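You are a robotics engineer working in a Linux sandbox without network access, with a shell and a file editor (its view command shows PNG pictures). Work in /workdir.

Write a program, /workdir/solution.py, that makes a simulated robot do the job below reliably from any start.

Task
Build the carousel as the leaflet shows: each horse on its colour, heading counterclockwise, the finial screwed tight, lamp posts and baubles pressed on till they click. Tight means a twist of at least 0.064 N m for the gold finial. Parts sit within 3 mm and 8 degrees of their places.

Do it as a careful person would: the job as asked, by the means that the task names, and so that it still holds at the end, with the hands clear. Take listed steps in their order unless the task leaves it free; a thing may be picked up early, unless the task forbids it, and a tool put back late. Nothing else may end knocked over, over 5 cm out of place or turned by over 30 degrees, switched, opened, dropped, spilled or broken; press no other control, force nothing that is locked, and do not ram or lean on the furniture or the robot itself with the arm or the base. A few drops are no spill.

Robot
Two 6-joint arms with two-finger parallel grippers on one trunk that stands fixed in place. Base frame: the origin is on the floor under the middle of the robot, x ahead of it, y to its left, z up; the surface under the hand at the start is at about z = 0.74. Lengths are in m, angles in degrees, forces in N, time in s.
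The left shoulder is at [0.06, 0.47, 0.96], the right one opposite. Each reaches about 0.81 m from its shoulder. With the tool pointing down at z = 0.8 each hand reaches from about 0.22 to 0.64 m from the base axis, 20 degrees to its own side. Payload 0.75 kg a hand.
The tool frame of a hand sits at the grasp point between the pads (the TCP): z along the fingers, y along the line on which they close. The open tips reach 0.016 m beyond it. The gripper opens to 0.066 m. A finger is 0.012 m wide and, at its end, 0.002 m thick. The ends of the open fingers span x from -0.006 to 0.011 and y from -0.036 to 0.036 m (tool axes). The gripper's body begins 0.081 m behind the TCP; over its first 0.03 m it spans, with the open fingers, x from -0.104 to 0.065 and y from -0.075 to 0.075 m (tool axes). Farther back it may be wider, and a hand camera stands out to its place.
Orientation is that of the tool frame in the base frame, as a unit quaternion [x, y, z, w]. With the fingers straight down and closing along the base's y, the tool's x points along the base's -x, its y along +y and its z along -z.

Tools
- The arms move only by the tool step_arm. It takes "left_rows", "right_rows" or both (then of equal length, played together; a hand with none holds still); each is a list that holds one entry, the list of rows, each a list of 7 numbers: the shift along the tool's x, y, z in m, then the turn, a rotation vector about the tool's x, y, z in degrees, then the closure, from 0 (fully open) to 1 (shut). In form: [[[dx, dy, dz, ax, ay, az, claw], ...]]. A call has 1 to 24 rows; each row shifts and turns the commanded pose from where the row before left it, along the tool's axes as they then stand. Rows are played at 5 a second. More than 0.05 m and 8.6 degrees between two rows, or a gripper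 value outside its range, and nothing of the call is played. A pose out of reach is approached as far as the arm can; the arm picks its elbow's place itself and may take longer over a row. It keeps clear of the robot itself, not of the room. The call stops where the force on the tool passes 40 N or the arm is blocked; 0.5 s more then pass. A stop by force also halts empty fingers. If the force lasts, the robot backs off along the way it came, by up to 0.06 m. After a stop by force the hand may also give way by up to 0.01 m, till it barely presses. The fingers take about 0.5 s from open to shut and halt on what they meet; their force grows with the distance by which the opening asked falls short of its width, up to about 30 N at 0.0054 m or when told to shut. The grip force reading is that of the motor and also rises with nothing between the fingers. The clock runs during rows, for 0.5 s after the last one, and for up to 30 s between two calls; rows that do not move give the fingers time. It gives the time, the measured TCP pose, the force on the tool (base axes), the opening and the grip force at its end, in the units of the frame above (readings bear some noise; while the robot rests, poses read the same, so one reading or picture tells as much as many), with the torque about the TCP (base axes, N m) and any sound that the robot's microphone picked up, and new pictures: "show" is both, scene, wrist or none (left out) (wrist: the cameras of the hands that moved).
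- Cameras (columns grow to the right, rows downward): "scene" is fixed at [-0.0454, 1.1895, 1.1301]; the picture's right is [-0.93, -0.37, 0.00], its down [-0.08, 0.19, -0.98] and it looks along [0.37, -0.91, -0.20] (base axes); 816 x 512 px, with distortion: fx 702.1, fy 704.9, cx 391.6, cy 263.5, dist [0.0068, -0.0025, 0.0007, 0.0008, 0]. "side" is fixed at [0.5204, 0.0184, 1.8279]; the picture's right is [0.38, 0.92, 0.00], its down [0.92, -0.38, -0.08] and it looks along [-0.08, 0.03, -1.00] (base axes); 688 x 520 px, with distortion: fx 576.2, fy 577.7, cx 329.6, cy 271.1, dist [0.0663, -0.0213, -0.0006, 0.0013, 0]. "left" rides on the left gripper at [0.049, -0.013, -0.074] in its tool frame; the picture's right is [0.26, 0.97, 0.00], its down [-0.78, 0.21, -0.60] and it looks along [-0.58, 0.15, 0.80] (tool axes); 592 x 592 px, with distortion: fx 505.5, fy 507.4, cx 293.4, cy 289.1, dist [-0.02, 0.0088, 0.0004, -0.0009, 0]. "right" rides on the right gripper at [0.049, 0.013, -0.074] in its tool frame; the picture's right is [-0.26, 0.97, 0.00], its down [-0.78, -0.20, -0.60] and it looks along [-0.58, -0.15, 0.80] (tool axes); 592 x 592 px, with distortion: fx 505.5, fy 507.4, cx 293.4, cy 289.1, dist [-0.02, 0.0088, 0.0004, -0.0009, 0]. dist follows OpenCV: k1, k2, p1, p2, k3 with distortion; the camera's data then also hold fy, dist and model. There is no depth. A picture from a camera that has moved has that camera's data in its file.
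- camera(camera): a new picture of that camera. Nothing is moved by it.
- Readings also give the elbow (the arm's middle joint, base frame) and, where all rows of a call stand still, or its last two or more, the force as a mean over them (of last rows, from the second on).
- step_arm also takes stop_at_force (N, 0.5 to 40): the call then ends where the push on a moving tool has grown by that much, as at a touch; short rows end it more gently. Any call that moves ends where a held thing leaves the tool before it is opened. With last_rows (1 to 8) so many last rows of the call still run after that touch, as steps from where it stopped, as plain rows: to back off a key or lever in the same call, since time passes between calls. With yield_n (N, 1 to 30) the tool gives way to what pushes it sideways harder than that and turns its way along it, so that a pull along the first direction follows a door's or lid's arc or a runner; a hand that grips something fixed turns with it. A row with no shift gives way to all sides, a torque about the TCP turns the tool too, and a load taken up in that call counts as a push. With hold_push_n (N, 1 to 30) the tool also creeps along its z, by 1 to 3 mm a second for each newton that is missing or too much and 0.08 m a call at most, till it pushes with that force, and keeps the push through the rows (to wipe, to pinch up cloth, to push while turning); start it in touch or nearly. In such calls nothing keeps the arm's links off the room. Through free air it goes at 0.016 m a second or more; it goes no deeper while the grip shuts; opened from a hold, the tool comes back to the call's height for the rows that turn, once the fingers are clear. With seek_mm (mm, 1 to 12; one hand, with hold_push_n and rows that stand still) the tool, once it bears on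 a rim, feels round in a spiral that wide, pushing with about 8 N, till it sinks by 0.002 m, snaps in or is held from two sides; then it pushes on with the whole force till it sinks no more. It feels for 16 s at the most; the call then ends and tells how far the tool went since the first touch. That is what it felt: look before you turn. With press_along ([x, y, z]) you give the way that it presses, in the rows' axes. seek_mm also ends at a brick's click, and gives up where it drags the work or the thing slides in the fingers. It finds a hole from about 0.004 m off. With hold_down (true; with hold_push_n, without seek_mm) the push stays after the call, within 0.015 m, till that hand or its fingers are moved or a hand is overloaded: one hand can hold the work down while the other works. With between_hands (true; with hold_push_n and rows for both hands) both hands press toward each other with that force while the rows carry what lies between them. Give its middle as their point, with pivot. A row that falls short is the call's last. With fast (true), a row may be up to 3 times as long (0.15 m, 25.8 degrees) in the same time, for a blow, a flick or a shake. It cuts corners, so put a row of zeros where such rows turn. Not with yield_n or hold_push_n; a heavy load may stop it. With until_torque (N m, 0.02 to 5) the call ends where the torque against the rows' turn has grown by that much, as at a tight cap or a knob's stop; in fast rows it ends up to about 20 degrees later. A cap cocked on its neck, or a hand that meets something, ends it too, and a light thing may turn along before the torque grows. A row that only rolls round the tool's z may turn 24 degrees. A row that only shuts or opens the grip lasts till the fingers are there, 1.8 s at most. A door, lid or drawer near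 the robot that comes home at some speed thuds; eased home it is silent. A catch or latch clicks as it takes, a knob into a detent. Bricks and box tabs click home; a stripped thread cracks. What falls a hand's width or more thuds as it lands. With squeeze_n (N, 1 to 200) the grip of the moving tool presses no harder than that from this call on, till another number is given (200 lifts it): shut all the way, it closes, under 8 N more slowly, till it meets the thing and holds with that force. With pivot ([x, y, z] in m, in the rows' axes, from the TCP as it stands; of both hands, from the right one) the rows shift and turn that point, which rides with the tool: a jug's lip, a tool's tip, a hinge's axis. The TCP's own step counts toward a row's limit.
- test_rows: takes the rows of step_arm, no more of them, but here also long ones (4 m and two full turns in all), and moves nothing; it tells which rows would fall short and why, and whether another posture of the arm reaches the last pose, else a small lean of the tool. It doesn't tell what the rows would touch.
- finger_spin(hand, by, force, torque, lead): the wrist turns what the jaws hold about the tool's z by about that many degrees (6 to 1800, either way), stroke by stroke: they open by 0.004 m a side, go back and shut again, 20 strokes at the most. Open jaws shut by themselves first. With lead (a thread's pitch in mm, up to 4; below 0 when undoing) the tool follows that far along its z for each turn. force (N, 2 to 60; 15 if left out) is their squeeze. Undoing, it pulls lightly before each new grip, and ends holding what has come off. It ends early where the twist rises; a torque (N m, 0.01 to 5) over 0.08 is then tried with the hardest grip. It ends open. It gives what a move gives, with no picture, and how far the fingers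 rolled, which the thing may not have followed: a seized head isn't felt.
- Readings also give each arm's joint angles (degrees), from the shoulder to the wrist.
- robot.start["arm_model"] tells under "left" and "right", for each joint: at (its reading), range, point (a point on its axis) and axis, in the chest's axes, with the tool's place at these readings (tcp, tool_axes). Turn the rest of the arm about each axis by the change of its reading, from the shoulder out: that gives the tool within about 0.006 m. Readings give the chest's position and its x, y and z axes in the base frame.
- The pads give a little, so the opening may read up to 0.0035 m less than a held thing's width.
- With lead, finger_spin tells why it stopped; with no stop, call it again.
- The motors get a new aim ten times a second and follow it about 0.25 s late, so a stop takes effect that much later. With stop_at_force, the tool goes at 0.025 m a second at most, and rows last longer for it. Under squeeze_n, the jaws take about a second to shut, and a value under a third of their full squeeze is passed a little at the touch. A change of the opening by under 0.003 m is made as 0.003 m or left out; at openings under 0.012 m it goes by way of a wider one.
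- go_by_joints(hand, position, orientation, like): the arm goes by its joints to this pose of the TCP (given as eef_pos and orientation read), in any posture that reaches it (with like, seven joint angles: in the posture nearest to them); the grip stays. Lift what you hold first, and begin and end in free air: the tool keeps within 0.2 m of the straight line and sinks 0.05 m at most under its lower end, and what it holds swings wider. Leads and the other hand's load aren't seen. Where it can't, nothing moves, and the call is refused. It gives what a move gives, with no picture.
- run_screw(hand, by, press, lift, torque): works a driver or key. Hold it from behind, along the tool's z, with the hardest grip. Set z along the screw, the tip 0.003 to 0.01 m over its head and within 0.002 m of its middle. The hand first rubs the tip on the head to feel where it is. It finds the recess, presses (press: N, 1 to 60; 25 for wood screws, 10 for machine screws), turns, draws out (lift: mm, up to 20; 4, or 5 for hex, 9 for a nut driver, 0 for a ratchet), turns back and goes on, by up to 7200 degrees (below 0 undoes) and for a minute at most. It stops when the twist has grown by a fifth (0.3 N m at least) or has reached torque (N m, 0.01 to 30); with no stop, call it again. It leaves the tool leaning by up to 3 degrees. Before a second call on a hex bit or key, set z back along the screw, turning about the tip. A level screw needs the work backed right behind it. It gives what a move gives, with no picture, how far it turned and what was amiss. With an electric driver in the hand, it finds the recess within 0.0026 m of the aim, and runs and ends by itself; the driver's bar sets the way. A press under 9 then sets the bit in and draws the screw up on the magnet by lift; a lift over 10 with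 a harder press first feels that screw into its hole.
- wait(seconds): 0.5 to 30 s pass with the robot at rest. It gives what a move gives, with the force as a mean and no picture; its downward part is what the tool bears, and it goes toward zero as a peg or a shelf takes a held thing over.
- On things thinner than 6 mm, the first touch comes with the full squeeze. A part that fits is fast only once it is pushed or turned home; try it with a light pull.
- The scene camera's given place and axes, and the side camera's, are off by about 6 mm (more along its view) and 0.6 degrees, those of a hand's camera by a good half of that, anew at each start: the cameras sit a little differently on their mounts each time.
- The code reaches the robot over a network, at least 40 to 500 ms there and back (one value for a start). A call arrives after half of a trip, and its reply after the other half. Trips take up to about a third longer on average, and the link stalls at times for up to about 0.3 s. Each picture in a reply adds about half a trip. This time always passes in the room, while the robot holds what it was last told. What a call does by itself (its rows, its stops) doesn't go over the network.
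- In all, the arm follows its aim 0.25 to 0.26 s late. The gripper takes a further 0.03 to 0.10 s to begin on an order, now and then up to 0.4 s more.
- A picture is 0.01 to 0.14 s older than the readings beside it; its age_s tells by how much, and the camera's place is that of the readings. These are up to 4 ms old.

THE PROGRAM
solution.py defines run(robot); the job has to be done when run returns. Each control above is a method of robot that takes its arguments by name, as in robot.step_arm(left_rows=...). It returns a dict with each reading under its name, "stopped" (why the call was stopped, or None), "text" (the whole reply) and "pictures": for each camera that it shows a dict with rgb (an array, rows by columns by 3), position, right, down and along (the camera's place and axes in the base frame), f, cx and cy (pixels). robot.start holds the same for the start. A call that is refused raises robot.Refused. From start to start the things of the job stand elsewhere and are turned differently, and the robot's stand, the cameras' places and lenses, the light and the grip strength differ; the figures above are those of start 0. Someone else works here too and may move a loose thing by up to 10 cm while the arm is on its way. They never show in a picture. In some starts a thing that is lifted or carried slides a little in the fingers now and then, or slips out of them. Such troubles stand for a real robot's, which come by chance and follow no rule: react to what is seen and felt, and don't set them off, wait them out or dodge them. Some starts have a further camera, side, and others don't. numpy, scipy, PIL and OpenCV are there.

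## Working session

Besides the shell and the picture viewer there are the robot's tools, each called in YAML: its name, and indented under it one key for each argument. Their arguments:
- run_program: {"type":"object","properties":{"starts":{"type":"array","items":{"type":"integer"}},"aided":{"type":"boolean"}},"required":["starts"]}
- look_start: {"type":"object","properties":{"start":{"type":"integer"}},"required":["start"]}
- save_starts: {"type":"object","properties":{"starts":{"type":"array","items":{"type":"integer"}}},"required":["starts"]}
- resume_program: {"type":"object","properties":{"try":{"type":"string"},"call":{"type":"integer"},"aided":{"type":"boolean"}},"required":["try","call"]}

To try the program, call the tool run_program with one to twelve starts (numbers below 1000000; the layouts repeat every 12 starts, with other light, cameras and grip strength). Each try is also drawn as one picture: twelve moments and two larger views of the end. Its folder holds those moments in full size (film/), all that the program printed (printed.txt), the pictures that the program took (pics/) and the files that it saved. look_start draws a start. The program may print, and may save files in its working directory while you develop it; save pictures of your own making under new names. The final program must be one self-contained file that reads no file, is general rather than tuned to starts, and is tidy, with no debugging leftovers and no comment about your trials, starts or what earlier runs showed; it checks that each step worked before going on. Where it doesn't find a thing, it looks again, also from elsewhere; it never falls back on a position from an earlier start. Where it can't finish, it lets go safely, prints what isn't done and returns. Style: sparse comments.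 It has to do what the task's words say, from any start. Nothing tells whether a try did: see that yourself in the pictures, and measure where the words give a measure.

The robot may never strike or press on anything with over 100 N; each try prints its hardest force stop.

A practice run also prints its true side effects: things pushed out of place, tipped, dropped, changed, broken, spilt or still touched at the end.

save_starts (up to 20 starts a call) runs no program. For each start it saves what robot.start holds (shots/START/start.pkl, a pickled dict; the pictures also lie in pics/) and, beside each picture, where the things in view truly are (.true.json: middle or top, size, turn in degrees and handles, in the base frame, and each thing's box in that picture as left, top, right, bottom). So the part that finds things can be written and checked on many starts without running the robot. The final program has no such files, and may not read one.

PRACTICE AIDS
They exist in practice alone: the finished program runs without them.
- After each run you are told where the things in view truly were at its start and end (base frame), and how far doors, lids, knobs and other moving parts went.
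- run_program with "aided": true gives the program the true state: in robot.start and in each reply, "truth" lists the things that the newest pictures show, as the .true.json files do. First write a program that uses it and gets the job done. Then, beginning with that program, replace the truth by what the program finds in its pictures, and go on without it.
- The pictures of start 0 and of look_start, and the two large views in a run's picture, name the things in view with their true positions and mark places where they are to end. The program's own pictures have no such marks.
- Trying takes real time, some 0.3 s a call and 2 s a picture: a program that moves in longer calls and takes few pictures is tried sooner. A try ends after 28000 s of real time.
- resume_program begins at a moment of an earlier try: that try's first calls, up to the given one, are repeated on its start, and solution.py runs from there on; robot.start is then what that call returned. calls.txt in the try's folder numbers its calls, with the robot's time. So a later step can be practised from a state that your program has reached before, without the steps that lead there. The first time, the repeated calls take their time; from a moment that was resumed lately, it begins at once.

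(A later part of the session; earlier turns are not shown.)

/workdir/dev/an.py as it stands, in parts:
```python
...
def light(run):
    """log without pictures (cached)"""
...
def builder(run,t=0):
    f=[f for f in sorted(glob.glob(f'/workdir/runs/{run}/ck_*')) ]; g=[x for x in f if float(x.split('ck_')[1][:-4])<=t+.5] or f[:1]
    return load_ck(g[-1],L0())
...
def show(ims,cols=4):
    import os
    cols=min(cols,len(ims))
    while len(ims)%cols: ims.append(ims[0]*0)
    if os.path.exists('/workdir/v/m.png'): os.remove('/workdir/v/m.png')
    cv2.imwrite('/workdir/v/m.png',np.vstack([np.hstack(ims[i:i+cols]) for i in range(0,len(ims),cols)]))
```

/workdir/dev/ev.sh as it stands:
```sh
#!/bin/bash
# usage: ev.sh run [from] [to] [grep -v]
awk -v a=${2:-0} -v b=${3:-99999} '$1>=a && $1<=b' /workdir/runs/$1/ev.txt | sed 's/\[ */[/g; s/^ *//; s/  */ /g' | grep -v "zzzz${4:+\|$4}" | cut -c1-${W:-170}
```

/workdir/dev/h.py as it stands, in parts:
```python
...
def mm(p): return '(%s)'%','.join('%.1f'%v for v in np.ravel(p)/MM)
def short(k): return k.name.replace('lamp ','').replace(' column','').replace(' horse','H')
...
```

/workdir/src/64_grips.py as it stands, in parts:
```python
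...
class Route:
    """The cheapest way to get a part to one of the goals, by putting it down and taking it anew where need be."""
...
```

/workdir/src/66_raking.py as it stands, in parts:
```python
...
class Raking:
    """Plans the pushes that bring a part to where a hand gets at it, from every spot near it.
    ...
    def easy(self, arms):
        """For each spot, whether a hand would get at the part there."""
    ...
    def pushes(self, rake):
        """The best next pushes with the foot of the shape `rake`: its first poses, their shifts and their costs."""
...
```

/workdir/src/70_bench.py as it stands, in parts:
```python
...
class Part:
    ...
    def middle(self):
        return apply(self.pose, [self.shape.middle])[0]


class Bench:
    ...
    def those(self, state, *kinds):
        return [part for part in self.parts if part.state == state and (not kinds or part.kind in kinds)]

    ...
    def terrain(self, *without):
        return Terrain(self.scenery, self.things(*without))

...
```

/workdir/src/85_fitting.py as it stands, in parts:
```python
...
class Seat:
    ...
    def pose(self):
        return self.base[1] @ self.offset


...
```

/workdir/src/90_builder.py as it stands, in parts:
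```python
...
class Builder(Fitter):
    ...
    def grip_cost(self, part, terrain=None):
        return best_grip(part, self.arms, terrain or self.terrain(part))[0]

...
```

```bash
cd /workdir && W=170 bash dev/ev.sh 027_start24 | head -70; cat dev/an.py
```

```text
23 t50 calibrate -> left n10 err[0.1 0.4 0.2 -1.4 1.2 -0.4]
62 t122 calibrate -> right n10 err[0.4 -0.1 -0.3 -3.2 2.2 2.4]
78 t145 seek -> missing purpleH pinkH tealH lower upper whiteH bauble bauble bauble bauble finial post post post post
78 t145 seek -> missing 
78 t145 map_bench -> 36 views cpu62 canopy(-134,214,t6) purpleH(5,-139,t0) pinkH(-150,-122,t0) tealH(-137,-50,t0) lower(-50,-431,t0) upper(5,-295,t0) whiteH(-211,-239,t0)
78 t145 make_way ck=145.1
78 t145 open_up bauble(140.4,13.3,-41.6)
78 t145 rake bauble(140.4,13.3,-41.6)
78 t145 grasp tealH (-138.0,-50.8,-6.4) l az -111 lean 39 roll 0 camover op15
81 t181 sight -> (-138.1,-50.9,-6.2) [true-(0.8,-0.5,0.2) tilt0 yaw-172 vs tilt0 yaw-172]
94 t208 find bauble
103 t222 sight -> (150.9,44.0,-42.3) [true-(0.2,0.3,0.3) tilt90 yaw-15 vs tilt81 yaw89]
103 t222 seek -> missing 
103 t222 set_aside left
103 t222 put_down (-198.0,-21.5,-50.0) tilt0 ()
113 t241 move_aside bauble(150.9,44.0,-42.3)
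113 t241 grasp bauble (150.9,44.0,-42.3) l az -40 lean 35 roll 5 camover op37
117 t253 sight -> (150.6,43.6,-43.2) [true-(0.5,0.7,1.3) tilt90 yaw-15 vs tilt81 yaw89]
124 t267 feel_hold -> op22.7 [true-(1.4,-0.6,-0.9) tilt89 yaw-21 vs tilt95 yaw-154]
124 t267 set_aside left
124 t267 put_down (-9.7,236.5,-31.1) tilt83 ()
132 t282 open_up bauble(104.3,-26.5,-30.1)
132 t282 rake bauble(104.3,-26.5,-30.1)
132 t282 grasp tealH (-197.8,-21.5,-6.0) l az -7 lean 39 roll 0 camunder op15
136 t302 sight -> (-197.1,-21.8,-5.4) [true-(-0.6,-0.3,-0.6) tilt0 yaw0 vs tilt0 yaw1]
147 t324 find bauble
156 t339 sight -> (98.2,8.1,-30.2) [true-(-0.2,0.2,0.2) tilt86 yaw179 vs tilt82 yaw-75]
156 t339 seek -> missing 
156 t339 TROUBLE the bauble cannot be pushed @ build persist make_way open_up rake
156 t339 recover 
157 t343 set_aside left
157 t343 put_down (-198.0,-21.5,-50.0) tilt0 ()
164 t357 find 
164 t357 make_way ck=356.6
164 t357 open_up bauble(98.2,8.1,-30.2)
164 t357 move_aside post(79.7,99.4,-30.7)
164 t357 grasp post (79.7,99.4,-30.7) l az 16 lean 14 roll 0 camunder op20
168 t371 sight -> (79.9,99.8,-30.6) [true-(0.1,-0.8,-0.4) tilt90 yaw-74 vs tilt89 yaw-68]
174 t382 feel_hold -> op11.9 [true-(0.9,-0.1,-0.8) tilt91 yaw-78 vs tilt89 yaw-71]
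174 t382 set_aside left
174 t382 put_down (-22.9,142.5,-31.2) tilt90 ()
180 t395 open_up bauble(98.2,8.1,-30.2)
180 t395 rake bauble(98.2,8.1,-30.2)
180 t395 TROUBLE the bauble cannot be pushed @ build persist make_way open_up rake
180 t395 recover 
181 t407 find 
181 t407 make_way ck=407.1
181 t407 open_up bauble(98.2,8.1,-30.2)
181 t407 rake bauble(98.2,8.1,-30.2)
181 t407 TROUBLE the bauble cannot be pushed @ build persist make_way open_up rake
181 t407 recover 
182 t419 find 
182 t419 make_way ck=418.9
182 t419 open_up bauble(98.2,8.1,-30.2)
182 t419 rake bauble(98.2,8.1,-30.2)
182 t419 TROUBLE the bauble cannot be pushed @ build persist make_way open_up rake
182 t419 recover 
183 t428 find 
183 t428 make_way ck=428.3
183 t428 open_up bauble(98.2,8.1,-30.2)
183 t428 rake bauble(98.2,8.1,-30.2)
183 t428 TROUBLE the bauble cannot be pushed @ build persist make_way open_up rake
183 t428 recover 
184 t439 find 
184 t439 make_way ck=439.0
184 t439 open_up bauble(98.2,8.1,-30.2)
184 t439 rake bauble(98.2,8.1,-30.2)
184 t439 TROUBLE the bauble cannot be pushed @ build persist make_way open_up rake
184 t439 recover 
185 t449 find 
from h import *
import glob,re
class L0(Log):
    def __init__(s): s.start={}
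def light(run):
    """log without pictures (cached)"""
    f=f'/workdir/runs/{run}/light.pkl'
    import os
    if not os.path.exists(f):
        out=[]
        with open(f'/workdir/runs/{run}/log.pkl','rb') as g:
            while True:
                try: l=pickle.load(g)
                except Exception: break
                if l[2]: l[2]['pictures']={k:None for k in l[2].get('pictures') or {}}
                out.append(l)
        pickle.dump(out,open(f,'wb'))
    return pickle.load(open(f,'rb'))
def builder(run,t=0):
    f=[f for f in sorted(glob.glob(f'/workdir/runs/{run}/ck_*')) ]; g=[x for x in f if float(x.split('ck_')[1][:-4])<=t+.5] or f[:1]
    return load_ck(g[-1],L0())
def calls(run,want):
    out={}
    with open(f'/workdir/runs/{run}/log.pkl','rb') as f:
        for n in range(max(want)+1):
            l=pickle.load(f)
            if n in want: out[n]=l
    return out
def views(run,ns,b=None):
    C=calls(run,ns); b=b or builder(run,C[ns[0]][2]['time_s']); V=[]
    for n in ns:
        r=C[n][2]
        for a in b.arms: a.note(r)
        a=[a for a in b.arms if a.side in r['pictures']][0]; a.rest=lambda **k:None; v=a.look(); v.truth=[dict(t,c=np.array(t['centre'])-b.O) for t in r.get('truth') or []]; V.append(v)
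    return b,V
def show(ims,cols=4):
    import os
    cols=min(cols,len(ims))
    while len(ims)%cols: ims.append(ims[0]*0)
    if os.path.exists('/workdir/v/m.png'): os.remove('/workdir/v/m.png')
    cv2.imwrite('/workdir/v/m.png',np.vstack([np.hstack(ims[i:i+cols]) for i in range(0,len(ims),cols)]))
```

```bash
cd /workdir && W=170 bash dev/ev.sh 027_start27 | head -110
```

```text
23 t45 calibrate -> left n10 err[-3.7 0. 0.1 -3.5 3.9 -4. ]
60 t112 calibrate -> right n10 err[0.2 0.2 -0. -1.3 0.2 -1. ]
76 t134 seek -> missing purpleH pinkH tealH lower upper whiteH bauble bauble bauble bauble finial post post post post
76 t134 seek -> missing 
76 t134 map_bench -> 36 views cpu60 canopy(-56,180,t0) purpleH(-163,-27,t0) pinkH(-60,-225,t0) tealH(-153,-78,t0) lower(-76,-354,t1) upper(-195,-213,t0) whiteH(4,-225,t0)
76 t134 make_way ck=133.6
76 t134 open_up post(138.6,-167.2,-43.4)
76 t134 move_aside bauble(64.8,-101.1,-30.7)
76 t134 grasp bauble (64.8,-101.1,-30.7) r az 73 lean 24 roll 0 camunder op27
78 t167 TROUBLE the bauble is not where it was @ persist make_way open_up move_aside grasp sight
78 t167 recover 
79 t168 find bauble
85 t178 TROUBLE the bauble is not where it was @ build persist find sight
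85 t178 seek -> missing 
85 t178 make_way ck=178.0
85 t178 open_up post(138.6,-167.2,-43.4)
85 t178 move_aside bauble(55.4,-170.8,-30.2)
85 t178 grasp bauble (55.4,-170.8,-30.2) r az 91 lean 2 roll 0 camunder op27
87 t192 sight -> (55.4,-171.4,-30.2) [true-(0.6,0.7,0.2) tilt86 yaw-165 vs tilt87 yaw0]
94 t204 feel_hold -> op14.2 [true-(0.5,0.3,-0.3) tilt87 yaw-166 vs tilt89 yaw1]
94 t204 set_aside right
94 t204 put_down (-212.2,32.5,-43.1) tilt83 ()
101 t216 open_up post(138.6,-167.2,-43.4)
101 t216 rake post(138.6,-167.2,-43.4)
101 t216 grasp purpleH (-163.8,-27.9,-6.1) r az -118 lean 24 roll 0 camover op15
105 t230 sight -> (-163.4,-27.9,-6.1) [true-(0.0,0.6,0.1) tilt0 yaw-171 vs tilt0 yaw-171]
121 t259 find post
127 t267 sight -> (137.1,-173.0,-43.3) [true-(0.9,-0.0,0.3) tilt90 yaw-11 vs tilt89 yaw169]
127 t267 seek -> missing 
127 t267 set_aside right
127 t267 put_down (-210.0,158.5,-50.0) tilt0 ()
134 t280 open_up post(110.7,-7.8,-31.0)
134 t280 move_aside post(116.3,-43.9,-33.0)
134 t280 grasp post (116.3,-43.9,-33.0) r az 44 lean 25 roll 14 camunder op24
138 t292 sight -> (115.4,-44.2,-31.9) [true-(1.6,0.2,-1.1) tilt76 yaw27 vs tilt74 yaw97]
144 t302 feel_hold -> op12.5 [true-(1.7,1.0,-1.3) tilt76 yaw29 vs tilt75 yaw95]
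144 t302 set_aside right
144 t302 put_down (-149.0,-36.9,-43.2) tilt90 ()
151 t316 open_up post(110.7,-7.8,-31.0)
151 t316 rake post(110.7,-7.8,-31.0)
151 t316 grasp pinkH (-60.5,-225.1,-0.2) r az 120 lean 33 roll 0 camover op15
155 t336 sight -> (-60.0,-225.0,-0.4) [true-(-0.0,-0.2,-0.6) tilt0 yaw-90 vs tilt0 yaw-89]
169 t364 find post
178 t376 TROUBLE the lamp post is not where it was @ persist make_way open_up rake find sight
178 t376 seek -> missing 
178 t376 set_aside right
178 t376 put_down (-82.5,-479.0,-50.0) tilt0 ()
186 t395 open_up post(165.8,16.3,-42.7)
186 t395 rake post(165.8,16.3,-42.7)
186 t395 grasp tealH (-153.7,-78.5,-5.8) r az -67 lean 47 roll 0 camover op15
189 t413 sight -> (-153.4,-78.1,-5.9) [true-(-0.0,0.3,-0.1) tilt0 yaw-165 vs tilt0 yaw-165]
200 t435 find post
206 t442 sight -> (163.2,37.9,-43.4) [true-(0.8,0.1,0.4) tilt90 yaw8 vs tilt89 yaw-171]
206 t442 seek -> missing 
213 t457 find post
220 t468 sight -> (159.6,60.0,-43.6) [true-(0.4,-0.0,0.6) tilt90 yaw9 vs tilt89 yaw-171]
220 t468 seek -> missing 
220 t468 set_aside right
220 t468 put_down (-202.5,-108.5,-50.0) tilt0 ()
230 t487 open_up post(159.6,60.0,-43.6)
230 t487 rake post(159.6,60.0,-43.6)
230 t487 TROUBLE no hand can bring the white horse to its place @ build persist make_way open_up rake fetch
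230 t487 recover 
231 t501 find 
231 t501 make_way ck=500.6
231 t501 open_up post(159.6,60.0,-43.6)
231 t501 rake post(159.6,60.0,-43.6)
231 t501 TROUBLE no hand can bring the white horse to its place @ build persist make_way open_up rake fetch
231 t501 recover 
232 t514 find 
232 t514 make_way ck=513.6
232 t514 open_up post(159.6,60.0,-43.6)
232 t514 rake post(159.6,60.0,-43.6)
232 t514 TROUBLE no hand can bring the white horse to its place @ build persist make_way open_up rake fetch
232 t514 recover 
233 t527 find 
233 t527 make_way ck=527.2
233 t527 open_up post(159.6,60.0,-43.6)
233 t527 rake post(159.6,60.0,-43.6)
233 t527 TROUBLE no hand can bring the white horse to its place @ build persist make_way open_up rake fetch
233 t527 recover 
234 t541 find 
234 t541 make_way ck=541.1
234 t541 open_up post(159.6,60.0,-43.6)
234 t541 rake post(159.6,60.0,-43.6)
234 t541 TROUBLE no hand can bring the white horse to its place @ build persist make_way open_up rake fetch
234 t541 recover 
235 t555 find 
235 t555 make_way ck=554.9
235 t555 open_up post(159.6,60.0,-43.6)
235 t555 rake post(159.6,60.0,-43.6)
235 t555 TROUBLE no hand can bring the white horse to its place @ build persist make_way open_up rake fetch
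235 t555 recover 
236 t569 find 
236 t569 make_way ck=569.0
236 t569 open_up post(159.6,60.0,-43.6)
236 t569 rake post(159.6,60.0,-43.6)
236 t569 TROUBLE no hand can bring the white horse to its place @ build persist make_way open_up rake fetch
236 t569 recover 
237 t582 find 
237 t582 make_way ck=582.4
237 t582 open_up post(159.6,60.0,-43.6)
237 t582 rake post(159.6,60.0,-43.6)
237 t582 TROUBLE no hand can bring the white horse to its place @ build persist make_way open_up rake fetch
237 t582 END no hand can bring the white horse to its place cpu242
```

```bash
cd /workdir && cat dev/pic.py | head -30; ls runs/027_start24 | head -30; ls runs/027_start24/film | head; cat dev/t64.py; cat src/62_parts.py
```

```text
"""pic.py [-s size] run:call ... -> v/m.png of the wrist pictures of those (Log) calls; suffix o = overlay jpg"""
import sys,cv2,numpy as np,os,pickle
a=sys.argv[1:]; size=400; cols=4
while a[0] in('-s','-c'):
    if a[0]=='-s': size=int(a[1])
    else: cols=int(a[1])
    a=a[2:]
def calls(run,want):
    out={}
    with open(f'/workdir/runs/{run}/log.pkl','rb') as f:
        for n in range(max(want)+1):
            l=pickle.load(f)
            if n in want: out[n]=l
    return out
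ims=[]
for spec in a:
    run,ns=spec.split(':'); ns=ns.split(','); L=calls(run,[int(n.rstrip('o')) for n in ns])
    for n in ns:
        if n[-1]=='o': I=cv2.imread(f'/workdir/runs/{run}/o%04d.jpg'%int(n[:-1])); I=[I[:,k:k+360] for k in range(0,I.shape[1],360)]
        else: I=[p['rgb'][::-1,::-1,::-1] for p in L[int(n)][2]['pictures'].values()]
        for im in I:
            im=cv2.resize(np.ascontiguousarray(im),(size,size),interpolation=cv2.INTER_AREA); cv2.putText(im,run[-7:]+':'+n,(3,14),0,.45,(255,0,0),1); ims.append(im)
cols=min(cols,len(ims))
while len(ims)%cols: ims.append(ims[0]*0)
if os.path.exists('/workdir/v/m.png'): os.remove('/workdir/v/m.png')
cv2.imwrite('/workdir/v/m.png',np.vstack([np.hstack(ims[i:i+cols]) for i in range(0,len(ims),cols)]))
calls.txt
ck_0145.1.pkl
ck_0356.6.pkl
ck_0407.1.pkl
ck_0418.9.pkl
ck_0428.3.pkl
ck_0439.0.pkl
ck_0449.2.pkl
ck_0460.8.pkl
ck_0470.7.pkl
ev.txt
film
film.png
log.pkl
o0081.jpg
o0103.jpg
o0117.jpg
o0124.jpg
o0136.jpg
o0156.jpg
o0168.jpg
o0174.jpg
out.txt
pics
printed.txt
solution.py
00_0s.png
01_27s.png
02_49s.png
03_73s.png
04_92s.png
05_118s.png
06_141s.png
07_211s.png
08_249s.png
09_314s.png
"""raking plans in the ideal model"""
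from known import *
import time
ims=[]
for s in map(int,sys.argv[1:]):
    b=offline(s,Builder)
    for p in b.parts:
        if p.kind in(POST,BAUBLE,FINIAL) and p.middle[0]>.06:
            c=b.grip_cost(p)
            if c<4.5: continue
            neigh=[n for n in b.those(LOOSE) if n is not p and norm(n.middle-p.middle)<.1 and b.grip_cost(n)<AWKWARD]
            for n in neigh: n.state=MISSING
            line='L%d %s (%d,%d) ax%d cost%.1f/%.1f:'%(s,p.kind.name,*p.middle[:2]/MM,np.arctan2(*p.pose[1::-1,2])/DEG,c,b.grip_cost(p)); keep=p.pose
            for i in range(9):
                if b.grip_cost(p)<5: break
                t=time.process_time(); R=Raking(p,b.arms,b.terrain(p)); st,sh,co=R.pushes(HORSES[0].shape); t=time.process_time()-t
                if not i:
                    im=np.zeros((73,73,3),np.uint8); ij=np.round((R.spots[:,:2]-R.spots[0,:2])/.004).astype(int)+36
                    im[72-ij[:,0],72-ij[:,1]]=cv2.applyColorMap(np.uint8(np.clip((R.worth-6)*16,0,255))[:,None],cv2.COLORMAP_JET)[:,0]; im[36,36]=255
                    im=cv2.resize(im,None,fx=4,fy=4,interpolation=0); cv2.putText(im,line[:22],(3,14),0,.45,(255,255,255)); ims.append(im)
                if not len(st): line+=' NONE'; break
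                k=co.argmin(); d=sh[k]*(1-RAKE_GAP/norm(sh[k])); p.pose=shift(*d)@p.pose; p.pose=dropped(p.shape,p.pose[None])[0]
                line+=' h%d/%d->(%d,%d)Q%.1f'%(np.arctan2(d[1],d[0])/DEG,norm(d)/MM+.5,*p.middle[:2]/MM,co[k]/4)
            print(line,'end%.1f'%b.grip_cost(p),'t%.1f'%t if i else '',flush=True); p.pose=keep
            for n in neigh: n.state=LOOSE
show_=[im for im in ims]; 
from an import show
show(ims,5)

# ---------------------------------------------------------------- finding the parts

class Kind:
    """A sort of part. `period` is the turn about its axis after which it is the same (0: round), `rests` are the
    tilts at which it stands or lies, `mouth` is how deep it goes into or onto its place, `grip` is the height and
    width of the piece that the fingers take, and `pinches` are height, width, least and greatest skew of the odd
    grips that do for moving it."""

    def __init__(self, name, shape, colour, period, rests, mouth, grip, pinches=()):
        self.name, self.shape, self.colour = name, shape, colour
        self.period, self.rests, self.mouth = period * DEG, np.array(rests) * DEG, mouth * MM
        self.grip_height, self.width = np.array(grip) * MM
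        self.pinches = np.reshape(pinches, (-1, 4)) * (MM, MM, DEG, DEG)


POST = Kind("lamp post", post_shape(), GOLD, 0, (0, 90, 90, 90, 70, 110), 5.3, (34, 13.4),
            [(4, 13.6, 0, 25), (32, 13.4, 0, 25), (38, 13.4, 0, 25), (23, 46, 78, 90)])
BAUBLE = Kind("bauble", bauble_shape(), PURPLE, 0, (0, 83, 83, 83, 50, 130), 4.8, (12.5, 16),
              [(14.3, 16.3, 0, 30), (14.3, 16.3, 30, 90)])
FINIAL = Kind("finial", finial_shape(), GOLD, 0, (0, 86, 86, 108), 2, (8, 24), [(6, 24, 0, 25), (22, 15.6, 0, 30)])
LOWER = Kind("lower column", column_shape(TEAL), TEAL, 90, (0, 90, 90, 180), 10, (43, 34), [(30, 34, 0, 15), (17, 34, 0, 15)])
UPPER = Kind("upper column", column_shape(WHITE), WHITE, 90, (0, 90), 10, (43, 34), [(30, 34, 0, 15)])
CANOPY = Kind("canopy", canopy_shape(), PINK, 90, (0, 0, 8), 54, (38, 30))
HORSES = [Kind(f"{name} horse", horse_shape(colour), colour, 360, (0, 90), 10, (81, 4))
          for name, colour in zip(("purple", "white", "pink", "teal"), PATCHES)]
COLUMNS = LOWER, UPPER
SEARCH_ORDER = [CANOPY, HORSES[0], HORSES[2], HORSES[3], LOWER, UPPER, HORSES[1], BAUBLE, FINIAL, POST]
SEARCH_AREA = np.dstack([FLOOR_PLAN, ground(FLOOR_PLAN)])[1::3, 1::3]


def facing(period, pose, goal):
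    """The goal, turned about its axis by whole periods (0: by any angle) to be nearest to this attitude."""
    angle = np.arctan2(*(inv(goal) @ pose)[1::-1, 0])
    return goal @ turn(Z, period * round(angle / period) if period else angle)


def socketed(poses):
    return (norm(poses[..., None, :2, 3] - TRAY_SOCKETS, axis=-1).min(-1) < 8 * MM) & (poses[..., 2, 2] > 0.99)


def dropped(shape, poses):
    """The poses lowered or raised till the shape touches the ground or the floor of a socket."""
    points = apply(poses, shape.tips)
    return shift(z=(ground(points) - points[..., 2]).max(1) - SOCKET_DEPTH * socketed(poses)) @ poses


def likeness(shape, poses, views, count=90):
    """For each pose, how well the pictures show the shape's colours there and not beside it; 1 at best."""
    owner = shape.owner[:count]
    points, colours = apply(poses, shape.points[:count]), shape.colours[owner]
    normals = shape.normals[owner] @ np.swapaxes(poses[:, :3, :3], 1, 2)
    agreed, seen = np.zeros((2, 2, len(poses)))
    for view in views:
        facing = (unit(view.pose[:3, 3] - points) * normals).sum(-1)
        pixels = view.project(np.array([points, points + 3 * MM * normals]))
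        weight = np.clip([3 * facing, 1.6 - 4 * np.abs(facing)], 0, 1) * view.shows(pixels) * (colours < OTHER)
        agreed, seen = agreed + (view.share(pixels, colours) * weight).sum(2), seen + weight.sum(2)
    inside, beside = agreed / (seen + 0.02 * len(owner) * (1 + len(views)))
    return inside - 0.6 * beside


def best_views(point, views, count):
    """The nearest views that show this point."""
    showing = [v for v in views if v.shows(v.project(point + 0.008 * np.eye(4, 3, -1))).any()]
    return sorted(showing, key=lambda v: norm(v.pose[:3, 3] - point))[:count]


def poll(points, views, colours):
    """The share of the views that show one of these colours at each point."""
    votes, voters = 0, 0.4
    for view in views:
        pixels = view.project(points)
        shown = view.shows(pixels) & (unit(view.pose[:3, 3] - points)[..., 2] > 0.35)
        votes, voters = votes + sum(view.share(pixels, colour) for colour in colours) * shown, voters + shown
    return np.float32(votes / voters)


def disc_mask(radius):
    return cv2.getStructuringElement(cv2.MORPH_ELLIPSE, (2 * radius + 1,) * 2)


def colour_spots(colour, views, area, count):
    """Places above these cells of the search area where the views agree on a colour; white counts only near gold."""
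    points = SEARCH_AREA[area] + np.array([7, 17, 30, 46])[:, None, None] * (0, 0, MM)
    votes = np.zeros((len(points), *area.shape), np.float32)
    votes[:, area] = np.maximum(poll(points, views, [colour]) - 0.5 * poll(points, views, [WOOD, GREY]), 0)
    if colour == WHITE:
        gold = np.zeros_like(votes[0])
        gold[area] = poll(points, views, [GOLD]).max(0)
        votes *= np.minimum(cv2.dilate(gold, disc_mask(6)) / 0.4, 1)
    votes = np.array([cv2.GaussianBlur(layer, (0, 0), 0.6) for layer in votes])
    top = votes.max(0)
    peaks = (top >= cv2.dilate(top, disc_mask(3))) & (top > 0.12) & area
    return points[votes.argmax(0)[peaks], np.flatnonzero(peaks[area])][np.argsort(-top[peaks])[:count]]


def guess_poses(kind, spot, views, count=400):
    """Resting poses of a part about this spot that look most like the pictures, and the best likeness."""
    shape = kind.shape
    spins = RANDOM.uniform(0, 2 * np.pi, (2, count))
    if kind in HORSES:
        spins[1] = RANDOM.choice((-90, 90), count) * DEG
    poses = turn(Z, spins[0]) @ turn(Y, RANDOM.choice(kind.rests, count)) @ turn(Z, spins[1])
    anchors = RANDOM.choice(shape.points[shape.colours[shape.owner] == kind.colour], (count, 2)).mean(1)
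    poses[:, :3, 3] = spot - apply(poses, anchors[:, None])[:, 0]
    poses = dropped(shape, poses)
    scores = likeness(shape, poses, views, 50)
    return poses[np.argsort(-scores)[:32]], scores.max()


def climb(shape, poses, views):
    """Slides and turns each pose on the ground toward more likeness, keeping fewer and fewer of them."""
    for size, keep in ((1, 24), (0.8, 16), (0.7, 10), (0.5, 6), (0.35, 4), (0.25, 3)):
        steps = size * RANDOM.normal(0, 1, (3, len(poses), 200 // len(poses)))
        steps[:, :, 0] = 0
        middles = apply(poses, shape.middle[None])
        tries = shift(*steps[:2] * (2.5 * MM + shape.radius / 25)) @ shift(*middles.T).swapaxes(0, 1) @ turn(
            Z, steps[2] * 7 * MM / shape.radius) @ shift(*-middles.T).swapaxes(0, 1) @ poses[:, None]
        tries = dropped(shape, tries.reshape(-1, 4, 4))
        scores = likeness(shape, tries, views).reshape(len(poses), -1)
        best = np.argsort(-scores.max(1))[:keep]
        poses = tries.reshape(len(poses), -1, 4, 4)[best, scores[best].argmax(1)]
    return poses, scores[best].max(1)


def anchored(kind, start, spread=(5, 5, 5, 10, 10, 10), axes=None):
    """A prior for fit_shape that holds a part near the pose `start`, with this spread in mm and degrees
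    along and about the frame `axes`, or about the part's middle."""
    middle = shift(*kind.shape.middle)
    axes = shift(*(start @ middle)[:3, 3]) if axes is None else axes
    spread = np.array(spread) * np.repeat([MM, DEG], 3)

    def prior(pose):
        lever = np.eye(6)
        lever[:3, 3:] = np.cross(axes[:3, 3] - (pose @ middle)[:3, 3], np.eye(3))
        root = np.kron(np.eye(2), axes[:3, :3].T) @ lever / spread[:, None]
        stiffness = root.T @ root
        if not kind.period:
            stiffness[3:, 3:] += 1e6 * np.outer(pose[:3, 2], pose[:3, 2])
        return stiffness, gap(pose @ middle, start @ middle)
    return prior


def best_fit(fits):
    return max(fits, key=lambda fit: fit[1])


def search(kind, views, things, wanted, area, on_deck):
    """Poses of up to so many parts of a kind, in views that are covered by the things known so far."""
    found, guesses, shape = [], [], kind.shape
    for spot in colour_spots(kind.colour, views, area, 10 + 3 * wanted):
        near = best_views(spot, views, 5)
        if near:
            guesses.append((*guess_poses(kind, spot, near, 800 if kind in HORSES else 400), near))
    guesses.sort(key=lambda guess: -guess[1])
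    fits = []
    for poses, _, near in guesses[:5 + 2 * wanted]:
        poses, scores = climb(shape, poses, near)
        if scores[0] > 0.2:
            starts = [poses[0], *(p for p in poses[1:] if norm(p[:3, 2] - poses[0][:3, 2]) > 0.4)]
            fits += [refine(kind, right_way_round(kind, start, near), near, things)
                     for start in starts + look_alikes(kind, poses[0])]
    for pose, quality in sorted(fits, key=lambda fit: -fit[1]):
        good = quality > 0.55 and pose[2, 3] > TRAY_Z / 2 if on_deck else quality > 0.35
        if len(found) < wanted and good and not any(overlap(shape, pose, shape, other) for other in found):
            found.append(pose)
    return found


def look_alikes(kind, pose):
    """Poses that are easily taken for this one."""
    if kind in (BAUBLE, FINIAL):
        bulk = np.array([0, 0, 11 * MM if kind is BAUBLE else 7 * MM])
        turns = np.r_[[np.eye(4)], turn(Z, np.arange(0, 360, 45) * DEG) @ turn(Y, kind.rests[1])]
        return list(dropped(kind.shape, shift(*apply(pose, [bulk])[0]) @ turns @ shift(*-bulk)))
    if kind is POST and abs(pose[2, 2]) < 0.85 or kind in HORSES:
        middle = apply(pose, kind.shape.middle[None])[0]
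        return [shift(*middle) @ turn(Z, np.pi) @ shift(*-middle) @ pose]
    if kind is UPPER and pose[2, 2] < 0.85:
        barrel = apply(pose, [BARREL.middle])[0]
        return list(shift(*barrel) @ turn(Z, np.array([-25, 25, 155, 180, 205]) * DEG) @ shift(*-barrel) @ pose)
    return [pose @ turn(Z, 45 * DEG)] if kind is CANOPY else []


def right_way_round(kind, pose, views):
    """A part's pose, end for end if it is the lower column and the views show its pale tenon at the other end."""
    def paleness(pose):
        points, total = apply(pose, np.c_[disc(4), [10] * 16] * MM), 0
        for view in views:
            pixels = view.project(points)
            weight = np.clip(unit(points - view.pose[:3, 3]) @ pose[:3, 2] - 0.15, 0, 0.5) * view.shows(pixels)
            total += weight @ (view.share(pixels, PALE) + view.share(pixels, WOOD) - 0.4)
        return total

    other = pose @ shift(z=60 * MM) @ turn(X, np.pi)
    return dropped(kind.shape, other[None])[0] if kind is LOWER and paleness(other) > paleness(pose) + 0.3 else pose


def refine(kind, start, views, things, prior=None, reaches=(7, 4, 3, 2)):
    """Fits a part's edges; gives the pose and how good it is, from 0 to 1."""
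    near = [(shape, pose) for shape, pose in things if norm(pose[:3, 3] - start[:3, 3]) < 0.3]
    pose, met, _, _ = fit_shape(kind.shape, start, views[:4], prior or anchored(kind, start), near, reaches)
    return pose, np.sqrt(met * max(likeness(kind.shape, pose[None], views, 300)[0], 0))


def squared(kind, pose, views, others, trust):
    """A column's pose, turned about its axis till its square ends lie on edges in the pictures.

    `trust` favours the turn that it has."""
    key = Shape([(corners, index % OTHER) for index, (corners, _) in enumerate(key_faces(kind.colour))])
    turns = np.arange(-45, 45)[:, None] * DEG
    poses = pose @ turn(Z, turns[:, 0])
    scores = np.zeros(len(poses))
    for view in views:
        shade = cv2.GaussianBlur(np.log(np.float32(view.rgb) + 20), (0, 0), 0.7)
        for index, turned in enumerate(poses):
            points, normals, _ = view.outline(key, turned, [(BARREL, pose), *others], 1.5)
            if len(points):
                a, b = (cv2.remap(shade, np.float32(view.project(points) + k * normals)[None], None, cv2.INTER_LINEAR)[0]
                        for k in (-1, 1))
                scores[index] += (np.sqrt(norm(a - b, axis=1).clip(0, 0.4)) - 0.22).sum()
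    return poses[np.argmax(cv2.GaussianBlur(scores[:, None], (0, 0), 1.2)[:, 0] * (1 + trust * bell(turns, 6 * DEG)))]


def overlap(shape, pose, other, other_pose):
    """Whether two shapes stand in the same place."""
    distances = cKDTree(apply(other_pose, other.points)).query(apply(pose, shape.points[:200]))[0]
    return (distances < 2.5 * MM).mean() > 0.2
```

```bash
cd /workdir/dev && python3 pic.py -s 400 -c 4 027_start24:152,154,156 027_start27:127,178,220,218,174 && sed -n 1,184p ../src/20_shapes.py
```

```text
Traceback (most recent call last):
  File "/workdir/dev/pic.py", line 20, in <module>
    else: I=[p['rgb'][::-1,::-1,::-1] for p in L[int(n)][2]['pictures'].values()]
                                               ~~~~~~~~~~~~^^^^^^^^^^^^
TypeError: 'NoneType' object is not subscriptable
```

View /workdir/v/m.png

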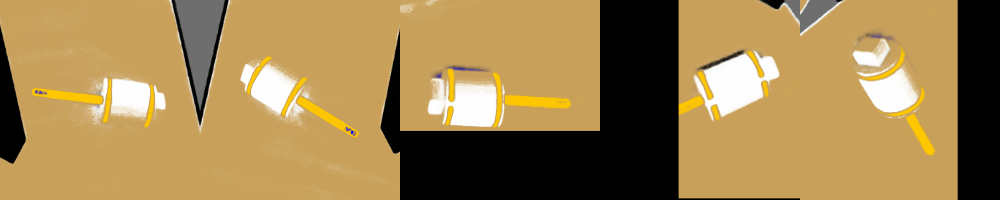

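```bash
cd /workdir/dev && grep -n "show" ../runs/027_start24/out.txt | sed -n 1,3p | cut -c1-150; python3 - <<'E'
from an import *
for run,a,b in(('027_start24',145,158),('027_start27',120,222)):
    L=light(run); print([n for n in range(a,b) if L[n][2] and L[n][2]['pictures']])
E
sed -n 1,184p ../src/20_shapes.py
```

```text
[151, 153, 156]
[123, 125, 127, 138, 144, 155, 171, 173, 178, 189, 202, 204, 206, 215, 217, 220]

# ---------------------------------------------------------------- shapes (given in mm)

WOOD, GREY, GOLD, WHITE, PURPLE, TEAL, PINK, BLACK, PALE, OTHER, HOLE = range(11)
TABLE_Z, TRAY_Z = -50 * MM, -38 * MM
TRAY_LOW, TRAY_HIGH = np.array([-105, -329]) * MM, np.array([125, 329]) * MM
DECK_RADIUS, KEY_SPOT = 79 * MM, np.array([90, 0]) * MM
TRAY_SOCKETS, SOCKET_DEPTH = combos((5, -60), (-140, -225, -295)).T * MM, 7 * MM
TRAY_PEGS = [(80, y) for y in (-130, -180, -230, -280)] + [(102, y) for y in (139, 191, 243, 295)] + [(-15, 295)]
PATCHES = (PURPLE, WHITE, PINK, TEAL)


def placed(m, faces):
    return [(apply(m, corners), colour) for corners, colour in faces]


def lathe(profile, sides=24):
    """Faces of a turned body. Rows are (radius, height[, colours of the band that ends there])."""
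    a = np.arange(sides + 1) * 2 * np.pi / sides
    rings = [np.c_[r * np.cos(a), r * np.sin(a), np.full(sides + 1, z)] for r, z, *_ in profile]
    faces, colours = [], None
    for row, low, high in zip(profile[1:], rings, rings[1:]):
        colours = row[2:] or colours
        for k in range(sides):
            faces.append((np.array([low[k], low[k + 1], high[k + 1], high[k]]), colours[k * len(colours) // sides]))
    return faces


def decal(outline, z, colour):
    return [(np.c_[outline, np.full(len(outline), z)], colour)]


def hull(low, high, colour):
    """Faces of the body between two counterclockwise convex outlines."""
    low, high = np.array(low, float), np.array(high, float)
    walls = [np.array([low[k - 1], low[k], high[k], high[k - 1]]) for k in range(len(low))]
    return [(corners, colour) for corners in walls + [low[::-1], high]]


def prism(outline, z0, z1, colour):
    return hull(decal(outline, z0, colour)[0][0], decal(outline, z1, colour)[0][0], colour)


def oblong(x0, x1, y0, y1):
    return [(x0, y0), (x1, y0), (x1, y1), (x0, y1)]


def square(half):
    return oblong(-half, half, -half, half)


def disc(radius, sides=16):
    a = np.arange(sides) * 2 * np.pi / sides
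    return radius * np.c_[np.cos(a), np.sin(a)]


def slab(outline, y0, y1, colour):
    """A side outline (x, z) drawn out along y."""
    return placed(turn(X, np.pi / 2), prism(outline, -y1, -y0, colour))


class Shape:
    """A triangle mesh with its edges and an even sprinkle of surface points."""

    def __init__(self, faces, spacing=3.0):
        fans = [((c[0], c[k], c[k + 1]), colour) for c, colour in faces for k in range(1, len(c) - 1)]
        corners = np.array([f[0] for f in fans]) * MM
        across = np.cross(corners[:, 1] - corners[:, 0], corners[:, 2] - corners[:, 0])
        real = norm(across, axis=1) > 1e-10
        self.corners, self.normals = corners[real], unit(across[real])
        self.colours = np.array([f[1] for f in fans])[real]
        users = {}
        for index, triangle in enumerate(np.round(self.corners, 6)):
            for k in range(3):
                users.setdefault(tuple(sorted((tuple(triangle[k - 1]), tuple(triangle[k])))), []).append(index)
        self.edges = np.array(list(users))
        self.sides = np.array([(u[0], u[-1]) for u in users.values()])
        a, b = self.sides.T
        self.creased = (self.normals[a] * self.normals[b]).sum(1) < 0.6
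        self.marked = (a == b) | (self.colours[a] != self.colours[b])
        area = norm(across[real], axis=1) / 2
        rng = np.random.default_rng(0)
        count = int(6 * area.sum() / (spacing * MM) ** 2) + 300
        owner = rng.choice(len(area), count, p=area / area.sum())
        points = (rng.dirichlet(np.ones(3), count)[:, :, None] * self.corners[owner]).sum(1)
        keep = np.unique(np.floor(points / (spacing * MM)), axis=0, return_index=True)[1]
        keep = rng.permutation(keep)
        self.points, self.owner = points[keep], owner[keep]
        self.vertices = np.unique(np.round(self.corners.reshape(-1, 3), 6), axis=0)
        self.tips = self.vertices[ConvexHull(self.vertices).vertices]
        self.middle = (self.vertices.min(0) + self.vertices.max(0)) / 2
        self.radius = norm(self.vertices - self.middle, axis=1).max()


def post_shape():
    return Shape(lathe([(0, 0), (2.2, 0, HOLE), (6.8, 0, GOLD), (6.8, 8), (2.3, 12), (2.3, 27), (6.5, 29, WHITE),
                        (6.5, 40), (6.8, 40.05, GOLD), (6.8, 41.5), (1, 45.7), (0, 46)]), 2)


def bauble_shape():
    return Shape(lathe([(0, 0), (2.2, 0, HOLE), (7, 0, PURPLE), (7, 9), (7.8, 11.3), (8.15, 14), (7.1, 18),
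                        (4.7, 20.9), (0, 22.6)]), 2)


def finial_shape():
    return Shape(lathe([(0, 0), (2.7, 0, HOLE), (11.9, 0, GOLD), (11.9, 12), (4, 16), (7.8, 20), (7.8, 24), (3.9, 29),
                        (0.7, 35), (0, 35)]), 2)


def barrel_faces(colour):
    return lathe([(0, 10), (16.1, 10, colour), (17.05, 11), (17.05, 11.9), (17.2, 11.95, GOLD), (17.2, 15.05),
                  (17.05, 15.1, colour), (17.05, 44.9), (17.2, 44.95, GOLD), (17.2, 48.1), (17.05, 48.15, colour),
                  (17.05, 49.1), (16.1, 50.1), (0, 50.1)], 32)


def key_faces(colour):
    """The square tenon of a column, and the lower one's socket."""
    tenon = hull(np.c_[square(6.5), [0] * 4], np.c_[square(8), [1.5] * 4], PALE)[:5] + prism(square(8), 1.5, 10, PALE)[:4]
    return tenon + (decal(square(8.4), 50.15, HOLE) if colour == TEAL else [])


def column_shape(colour):
    rod = lathe([(2.9, 50), (2.9, 103, GOLD), (2, 104), (0, 104)], 12) if colour == WHITE else []
    return Shape(barrel_faces(colour) + key_faces(colour) + rod, 2.5)


def horse_shape(colour):
    faces = prism(oblong(-8, 8, -4.9, 4.9), 0, 10.3, GOLD)
    faces += lathe([(1.95, 10.3), (1.95, 44, GOLD)], 10) + lathe([(1.95, 58), (1.95, 88, GOLD), (0, 88)], 10)
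    faces += slab([(-15.3, 43.3), (12.4, 43.2), (13.3, 50), (5, 57.4), (-12.5, 57.2), (-17, 54)], -6, 6, colour)
    faces += slab([(4, 56), (13.3, 50), (17.6, 63), (16.7, 70.6), (14, 72), (9.6, 65.6)], -6, 6, colour)
    faces += slab([(16.6, 63), (23, 59.5), (25.4, 62), (18.7, 70.3), (15, 70)], -6, 6, colour)
    faces += slab(oblong(-6.5, 3.6, 50, 58), -6.5, 6.5, GOLD)
    faces += slab([(3.6, 58), (7, 58), (12, 71), (9.9, 71), (5.4, 65)], -2, 2, GOLD)
    faces += slab([(-24.9, 44.7), (-17.7, 52.4), (-16, 55.7), (-21, 56.3), (-24.8, 51.8)], -2, 2, GOLD)
    for y0, y1 in ((-6, -2.2), (2.2, 6)):
        faces += slab([(-19.8, 31), (-13.2, 37.3), (-9.4, 45), (-14.5, 46), (-22.4, 31.6)], y0, y1, colour)
        faces += slab([(8.2, 44), (15.3, 37.8), (19.7, 37.6), (12.7, 47)], y0, y1, colour)
        faces += slab([(12.4, 30.8), (14.8, 30), (19.7, 37.6), (15.3, 37.8)], y0, y1, colour)
    return Shape(faces, 2.5)


def canopy_shape():
    stripes = (PINK, WHITE) * 8
    faces = lathe([(0, 0), (72.5, 0, OTHER), (72.5, 6, *stripes), (75.1, 7.3, GOLD), (75, 8.9), (72.9, 9.4),
                   (15, 30, *stripes), (15, 46, WHITE), (3.35, 46), (0, 46, HOLE)], 48)
    for k in range(4):
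        faces += placed(turn(Z, k * 90 * DEG) @ shift(54), lathe(
            [(7.9, 13), (7.9, 21.7, WHITE), (1.9, 21.7), (1.9, 26.5, GOLD), (0, 26.5)], 12))
    return Shape(faces, 3.5)


def deck_shape():
    faces = lathe([(79, -38), (77.5, -8, OTHER), (79, -8), (79, -5.8), (77.8, -5.8), (77.8, 0), (0, 0, WOOD)], 64)
    faces += decal(square(8.4), 0.05, HOLE)
    faces += prism(oblong(85, 94, -10, 10), -21.5, -18, OTHER) + prism(oblong(78, 85, -2, 2), -21.5, -18, OTHER)
    for k, colour in enumerate(PATCHES):
        faces += placed(turn(Z, k * 90 * DEG), decal([(60, -16), (60, 16), (48, 27), (36, 16), (36, -16)], 0.03, colour)
                        + decal(oblong(42.65, 53.35, -8.35, 8.35), 0.06, HOLE)
                        + placed(shift(47, 47), lathe([(1.9, 0), (1.9, 5.3, GOLD), (0, 5.3)], 12)))
    return Shape(faces, 4)


def tray_shape():
    (x0, y0), (x1, y1) = TRAY_LOW / MM, TRAY_HIGH / MM
    faces = decal(oblong(x0, x1, y0, y1), -38, GREY) + prism(oblong(x0, x1, y0, y1), -50, -38, OTHER)[:4]
    for x in (5, -60):
        faces += decal(oblong(x - 8.4, x + 8.4, -303.4, -286.6), -37.95, HOLE)
        for y in (-140, -225):
            faces += decal(oblong(x - 5.35, x + 5.35, y - 8.35, y + 8.35), -37.95, HOLE)
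    for x, y in TRAY_PEGS:
        faces += placed(shift(x, y, -38), lathe([(1.8, 0), (1.8, 4, OTHER), (0, 4)], 8))
    return Shape(faces, 30)


def finger_shape(side):
    """A finger in tool axes, shut; side is +1 or -1 for the one on that side of y."""
    sections = [(16, -3.5, 8.5, 0, 2), (-20, -13, 15, 4, 17), (-50, -25, 27, 7.5, 26), (-72, -20, 20, 8, 27)]
    rings = [np.c_[oblong(x0, x1, *sorted((side * y0, side * y1))), np.full(4, z)] for z, x0, x1, y0, y1 in sections]
    return Shape([face for high, low in zip(rings, rings[1:]) for face in hull(low, high, BLACK)], 4)


DECK, TRAY, BARREL = deck_shape(), tray_shape(), Shape(barrel_faces(OTHER))
FINGER, FINGER_MATE = finger_shape(1), finger_shape(-1)
```

```bash
cd /workdir/dev && python3 pic.py -s 330 -c 4 027_start24:151,156 027_start27:125,155,173,178,204,217
```

```text
(no output)
```

View /workdir/v/m.png

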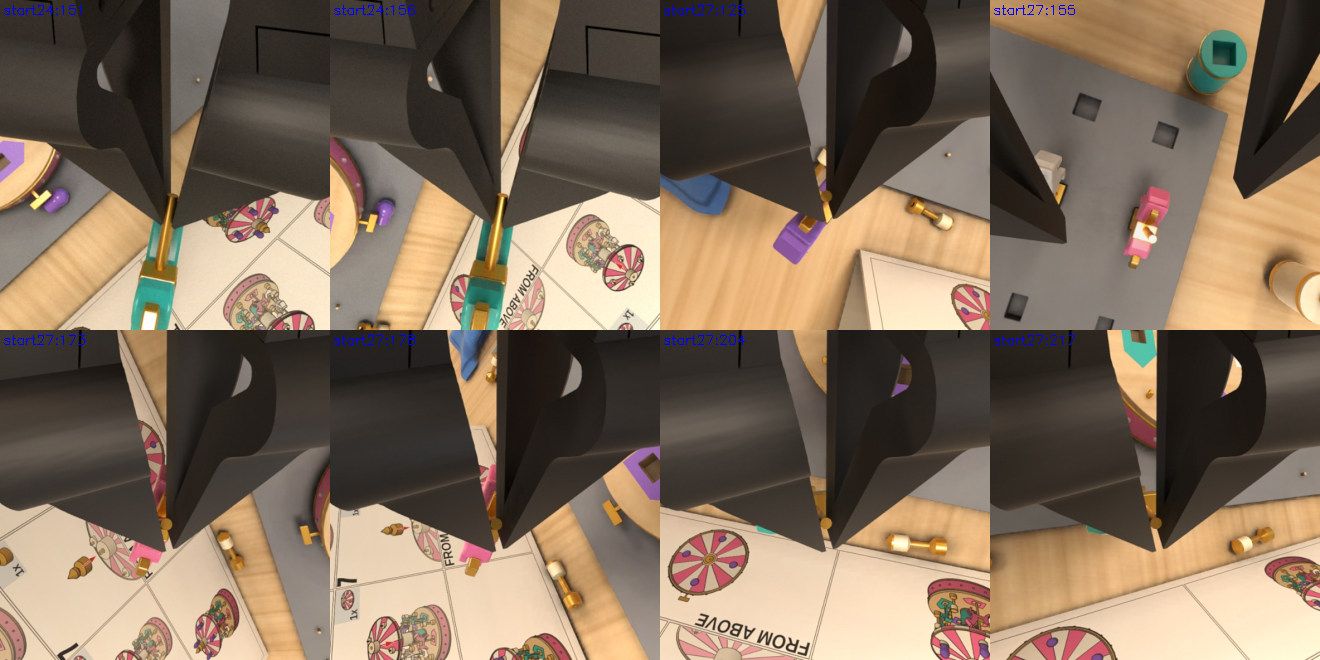

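```bash
cd /workdir/dev && cat > t74.py <<'E'
from an import *
def plan(b,p,horse=None):
    t=b.terrain(p); R=Raking(p,b.arms,t); st,sh,co=R.pushes(HORSES[0].shape)
    ij=np.round((R.spots[:,:2]-R.spots[0,:2])/.004).astype(int)+36
    ims=[]
    for val in (np.clip((R.worth-6)*12,0,255),255*~R.easy(b.arms)):
        im=np.zeros((73,73,3),np.uint8); im[72-ij[:,0],72-ij[:,1]]=cv2.applyColorMap(np.uint8(val)[:,None],cv2.COLORMAP_JET)[:,0]; im[36,36]=255
        ims.append(cv2.resize(im,None,fx=4,fy=4,interpolation=0))
    print(p.kind.name,mm(p.middle),'ax',np.round(np.arctan2(*p.pose[1::-1,2])/DEG),'cost',b.grip_cost(p),'n',len(st))
    seen=set()
    for k in np.argsort(co):
        key=(int(np.arctan2(sh[k,1],sh[k,0])/DEG),int(norm(sh[k])/MM))
        if key not in seen: seen.add(key); print('  ',key,'%.1f'%(co[k]/4),end='')
    print()
    return ims,st,sh,co
if __name__=='__main__':
  ims=[]
  b=builder('027_start27',0)
  print([ (short(p.kind),mm(p.middle[:2])) for p in b.parts])
  p=min(b.parts,key=lambda p:norm(p.middle[:2]-(.111,-.008)))
  for n in b.parts:
    if n is not p and norm(n.middle-p.middle)<.06: n.state=MISSING
  ims+=plan(b,p)[0]
  b=builder('027_start27',501)
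  p=min(b.parts,key=lambda p:norm(p.middle[:2]-(.16,.06)))
  i,st,sh,co=plan(b,p); ims+=i
  for h in b.those(LOOSE,*HORSES):
    R=Route(h,st[np.argsort(co)[:8]],b.arms,b.terrain(h)); R2=Route(h,st[np.argsort(co)[::max(len(co)//30,1)]],b.arms,b.terrain(h)); print(h.kind.name,mm(h.middle),np.round(h.pose[2,2],2),R.cost,R2.cost)
  b=builder('027_start24',357)
  p=min(b.parts,key=lambda p:norm(p.middle[:2]-(.098,.008)))
  ims+=plan(b,p)[0]
  show(ims,6)
E
python3 t74.py
```

```text
[('canopy', '(-56.6,180.8)'), ('purpleH', '(-163.8,-27.9)'), ('pinkH', '(-60.5,-225.1)'), ('tealH', '(-153.7,-78.5)'), ('lower', '(-77.0,-354.6)'), ('upper', '(-195.6,-213.2)'), ('whiteH', '(4.8,-225.1)'), ('bauble', '(64.8,-101.1)'), ('bauble', '(68.3,214.0)'), ('bauble', '(101.7,284.3)'), ('bauble', '(44.4,295.3)'), ('finial', '(10.4,321.6)'), ('post', '(116.3,-43.9)'), ('post', '(127.7,-289.7)'), ('post', '(138.6,-167.2)'), ('post', '(110.7,-7.8)')]
lamp post (110.7,-7.8,-31.0) ax -61.0 cost inf n 5
   (29, 16) 13.5
lamp post (159.6,60.0,-43.6) ax -81.0 cost inf n 101
   (-81, 25) 22.5   (-81, 16) 22.5   (-81, 38) 22.5   (98, 16) 22.7   (98, 25) 22.7   (-171, 25) 22.8   (98, 38) 22.8   (-171, 16) 22.8   (8, 16) 23.2
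purple horse (-209.9,158.7,-6.0) 1.0 inf 2.284093704904087
pink horse (-82.3,-479.0,-6.0) 1.0 inf 2.138537325006413
teal horse (-202.3,-108.4,-6.0) 1.0 inf 1.992261477095102
white horse (4.8,-225.1,-0.8) 1.0 inf 2.2276390303625244
bauble (98.2,8.1,-30.2) ax 91.0 cost inf n 0
```

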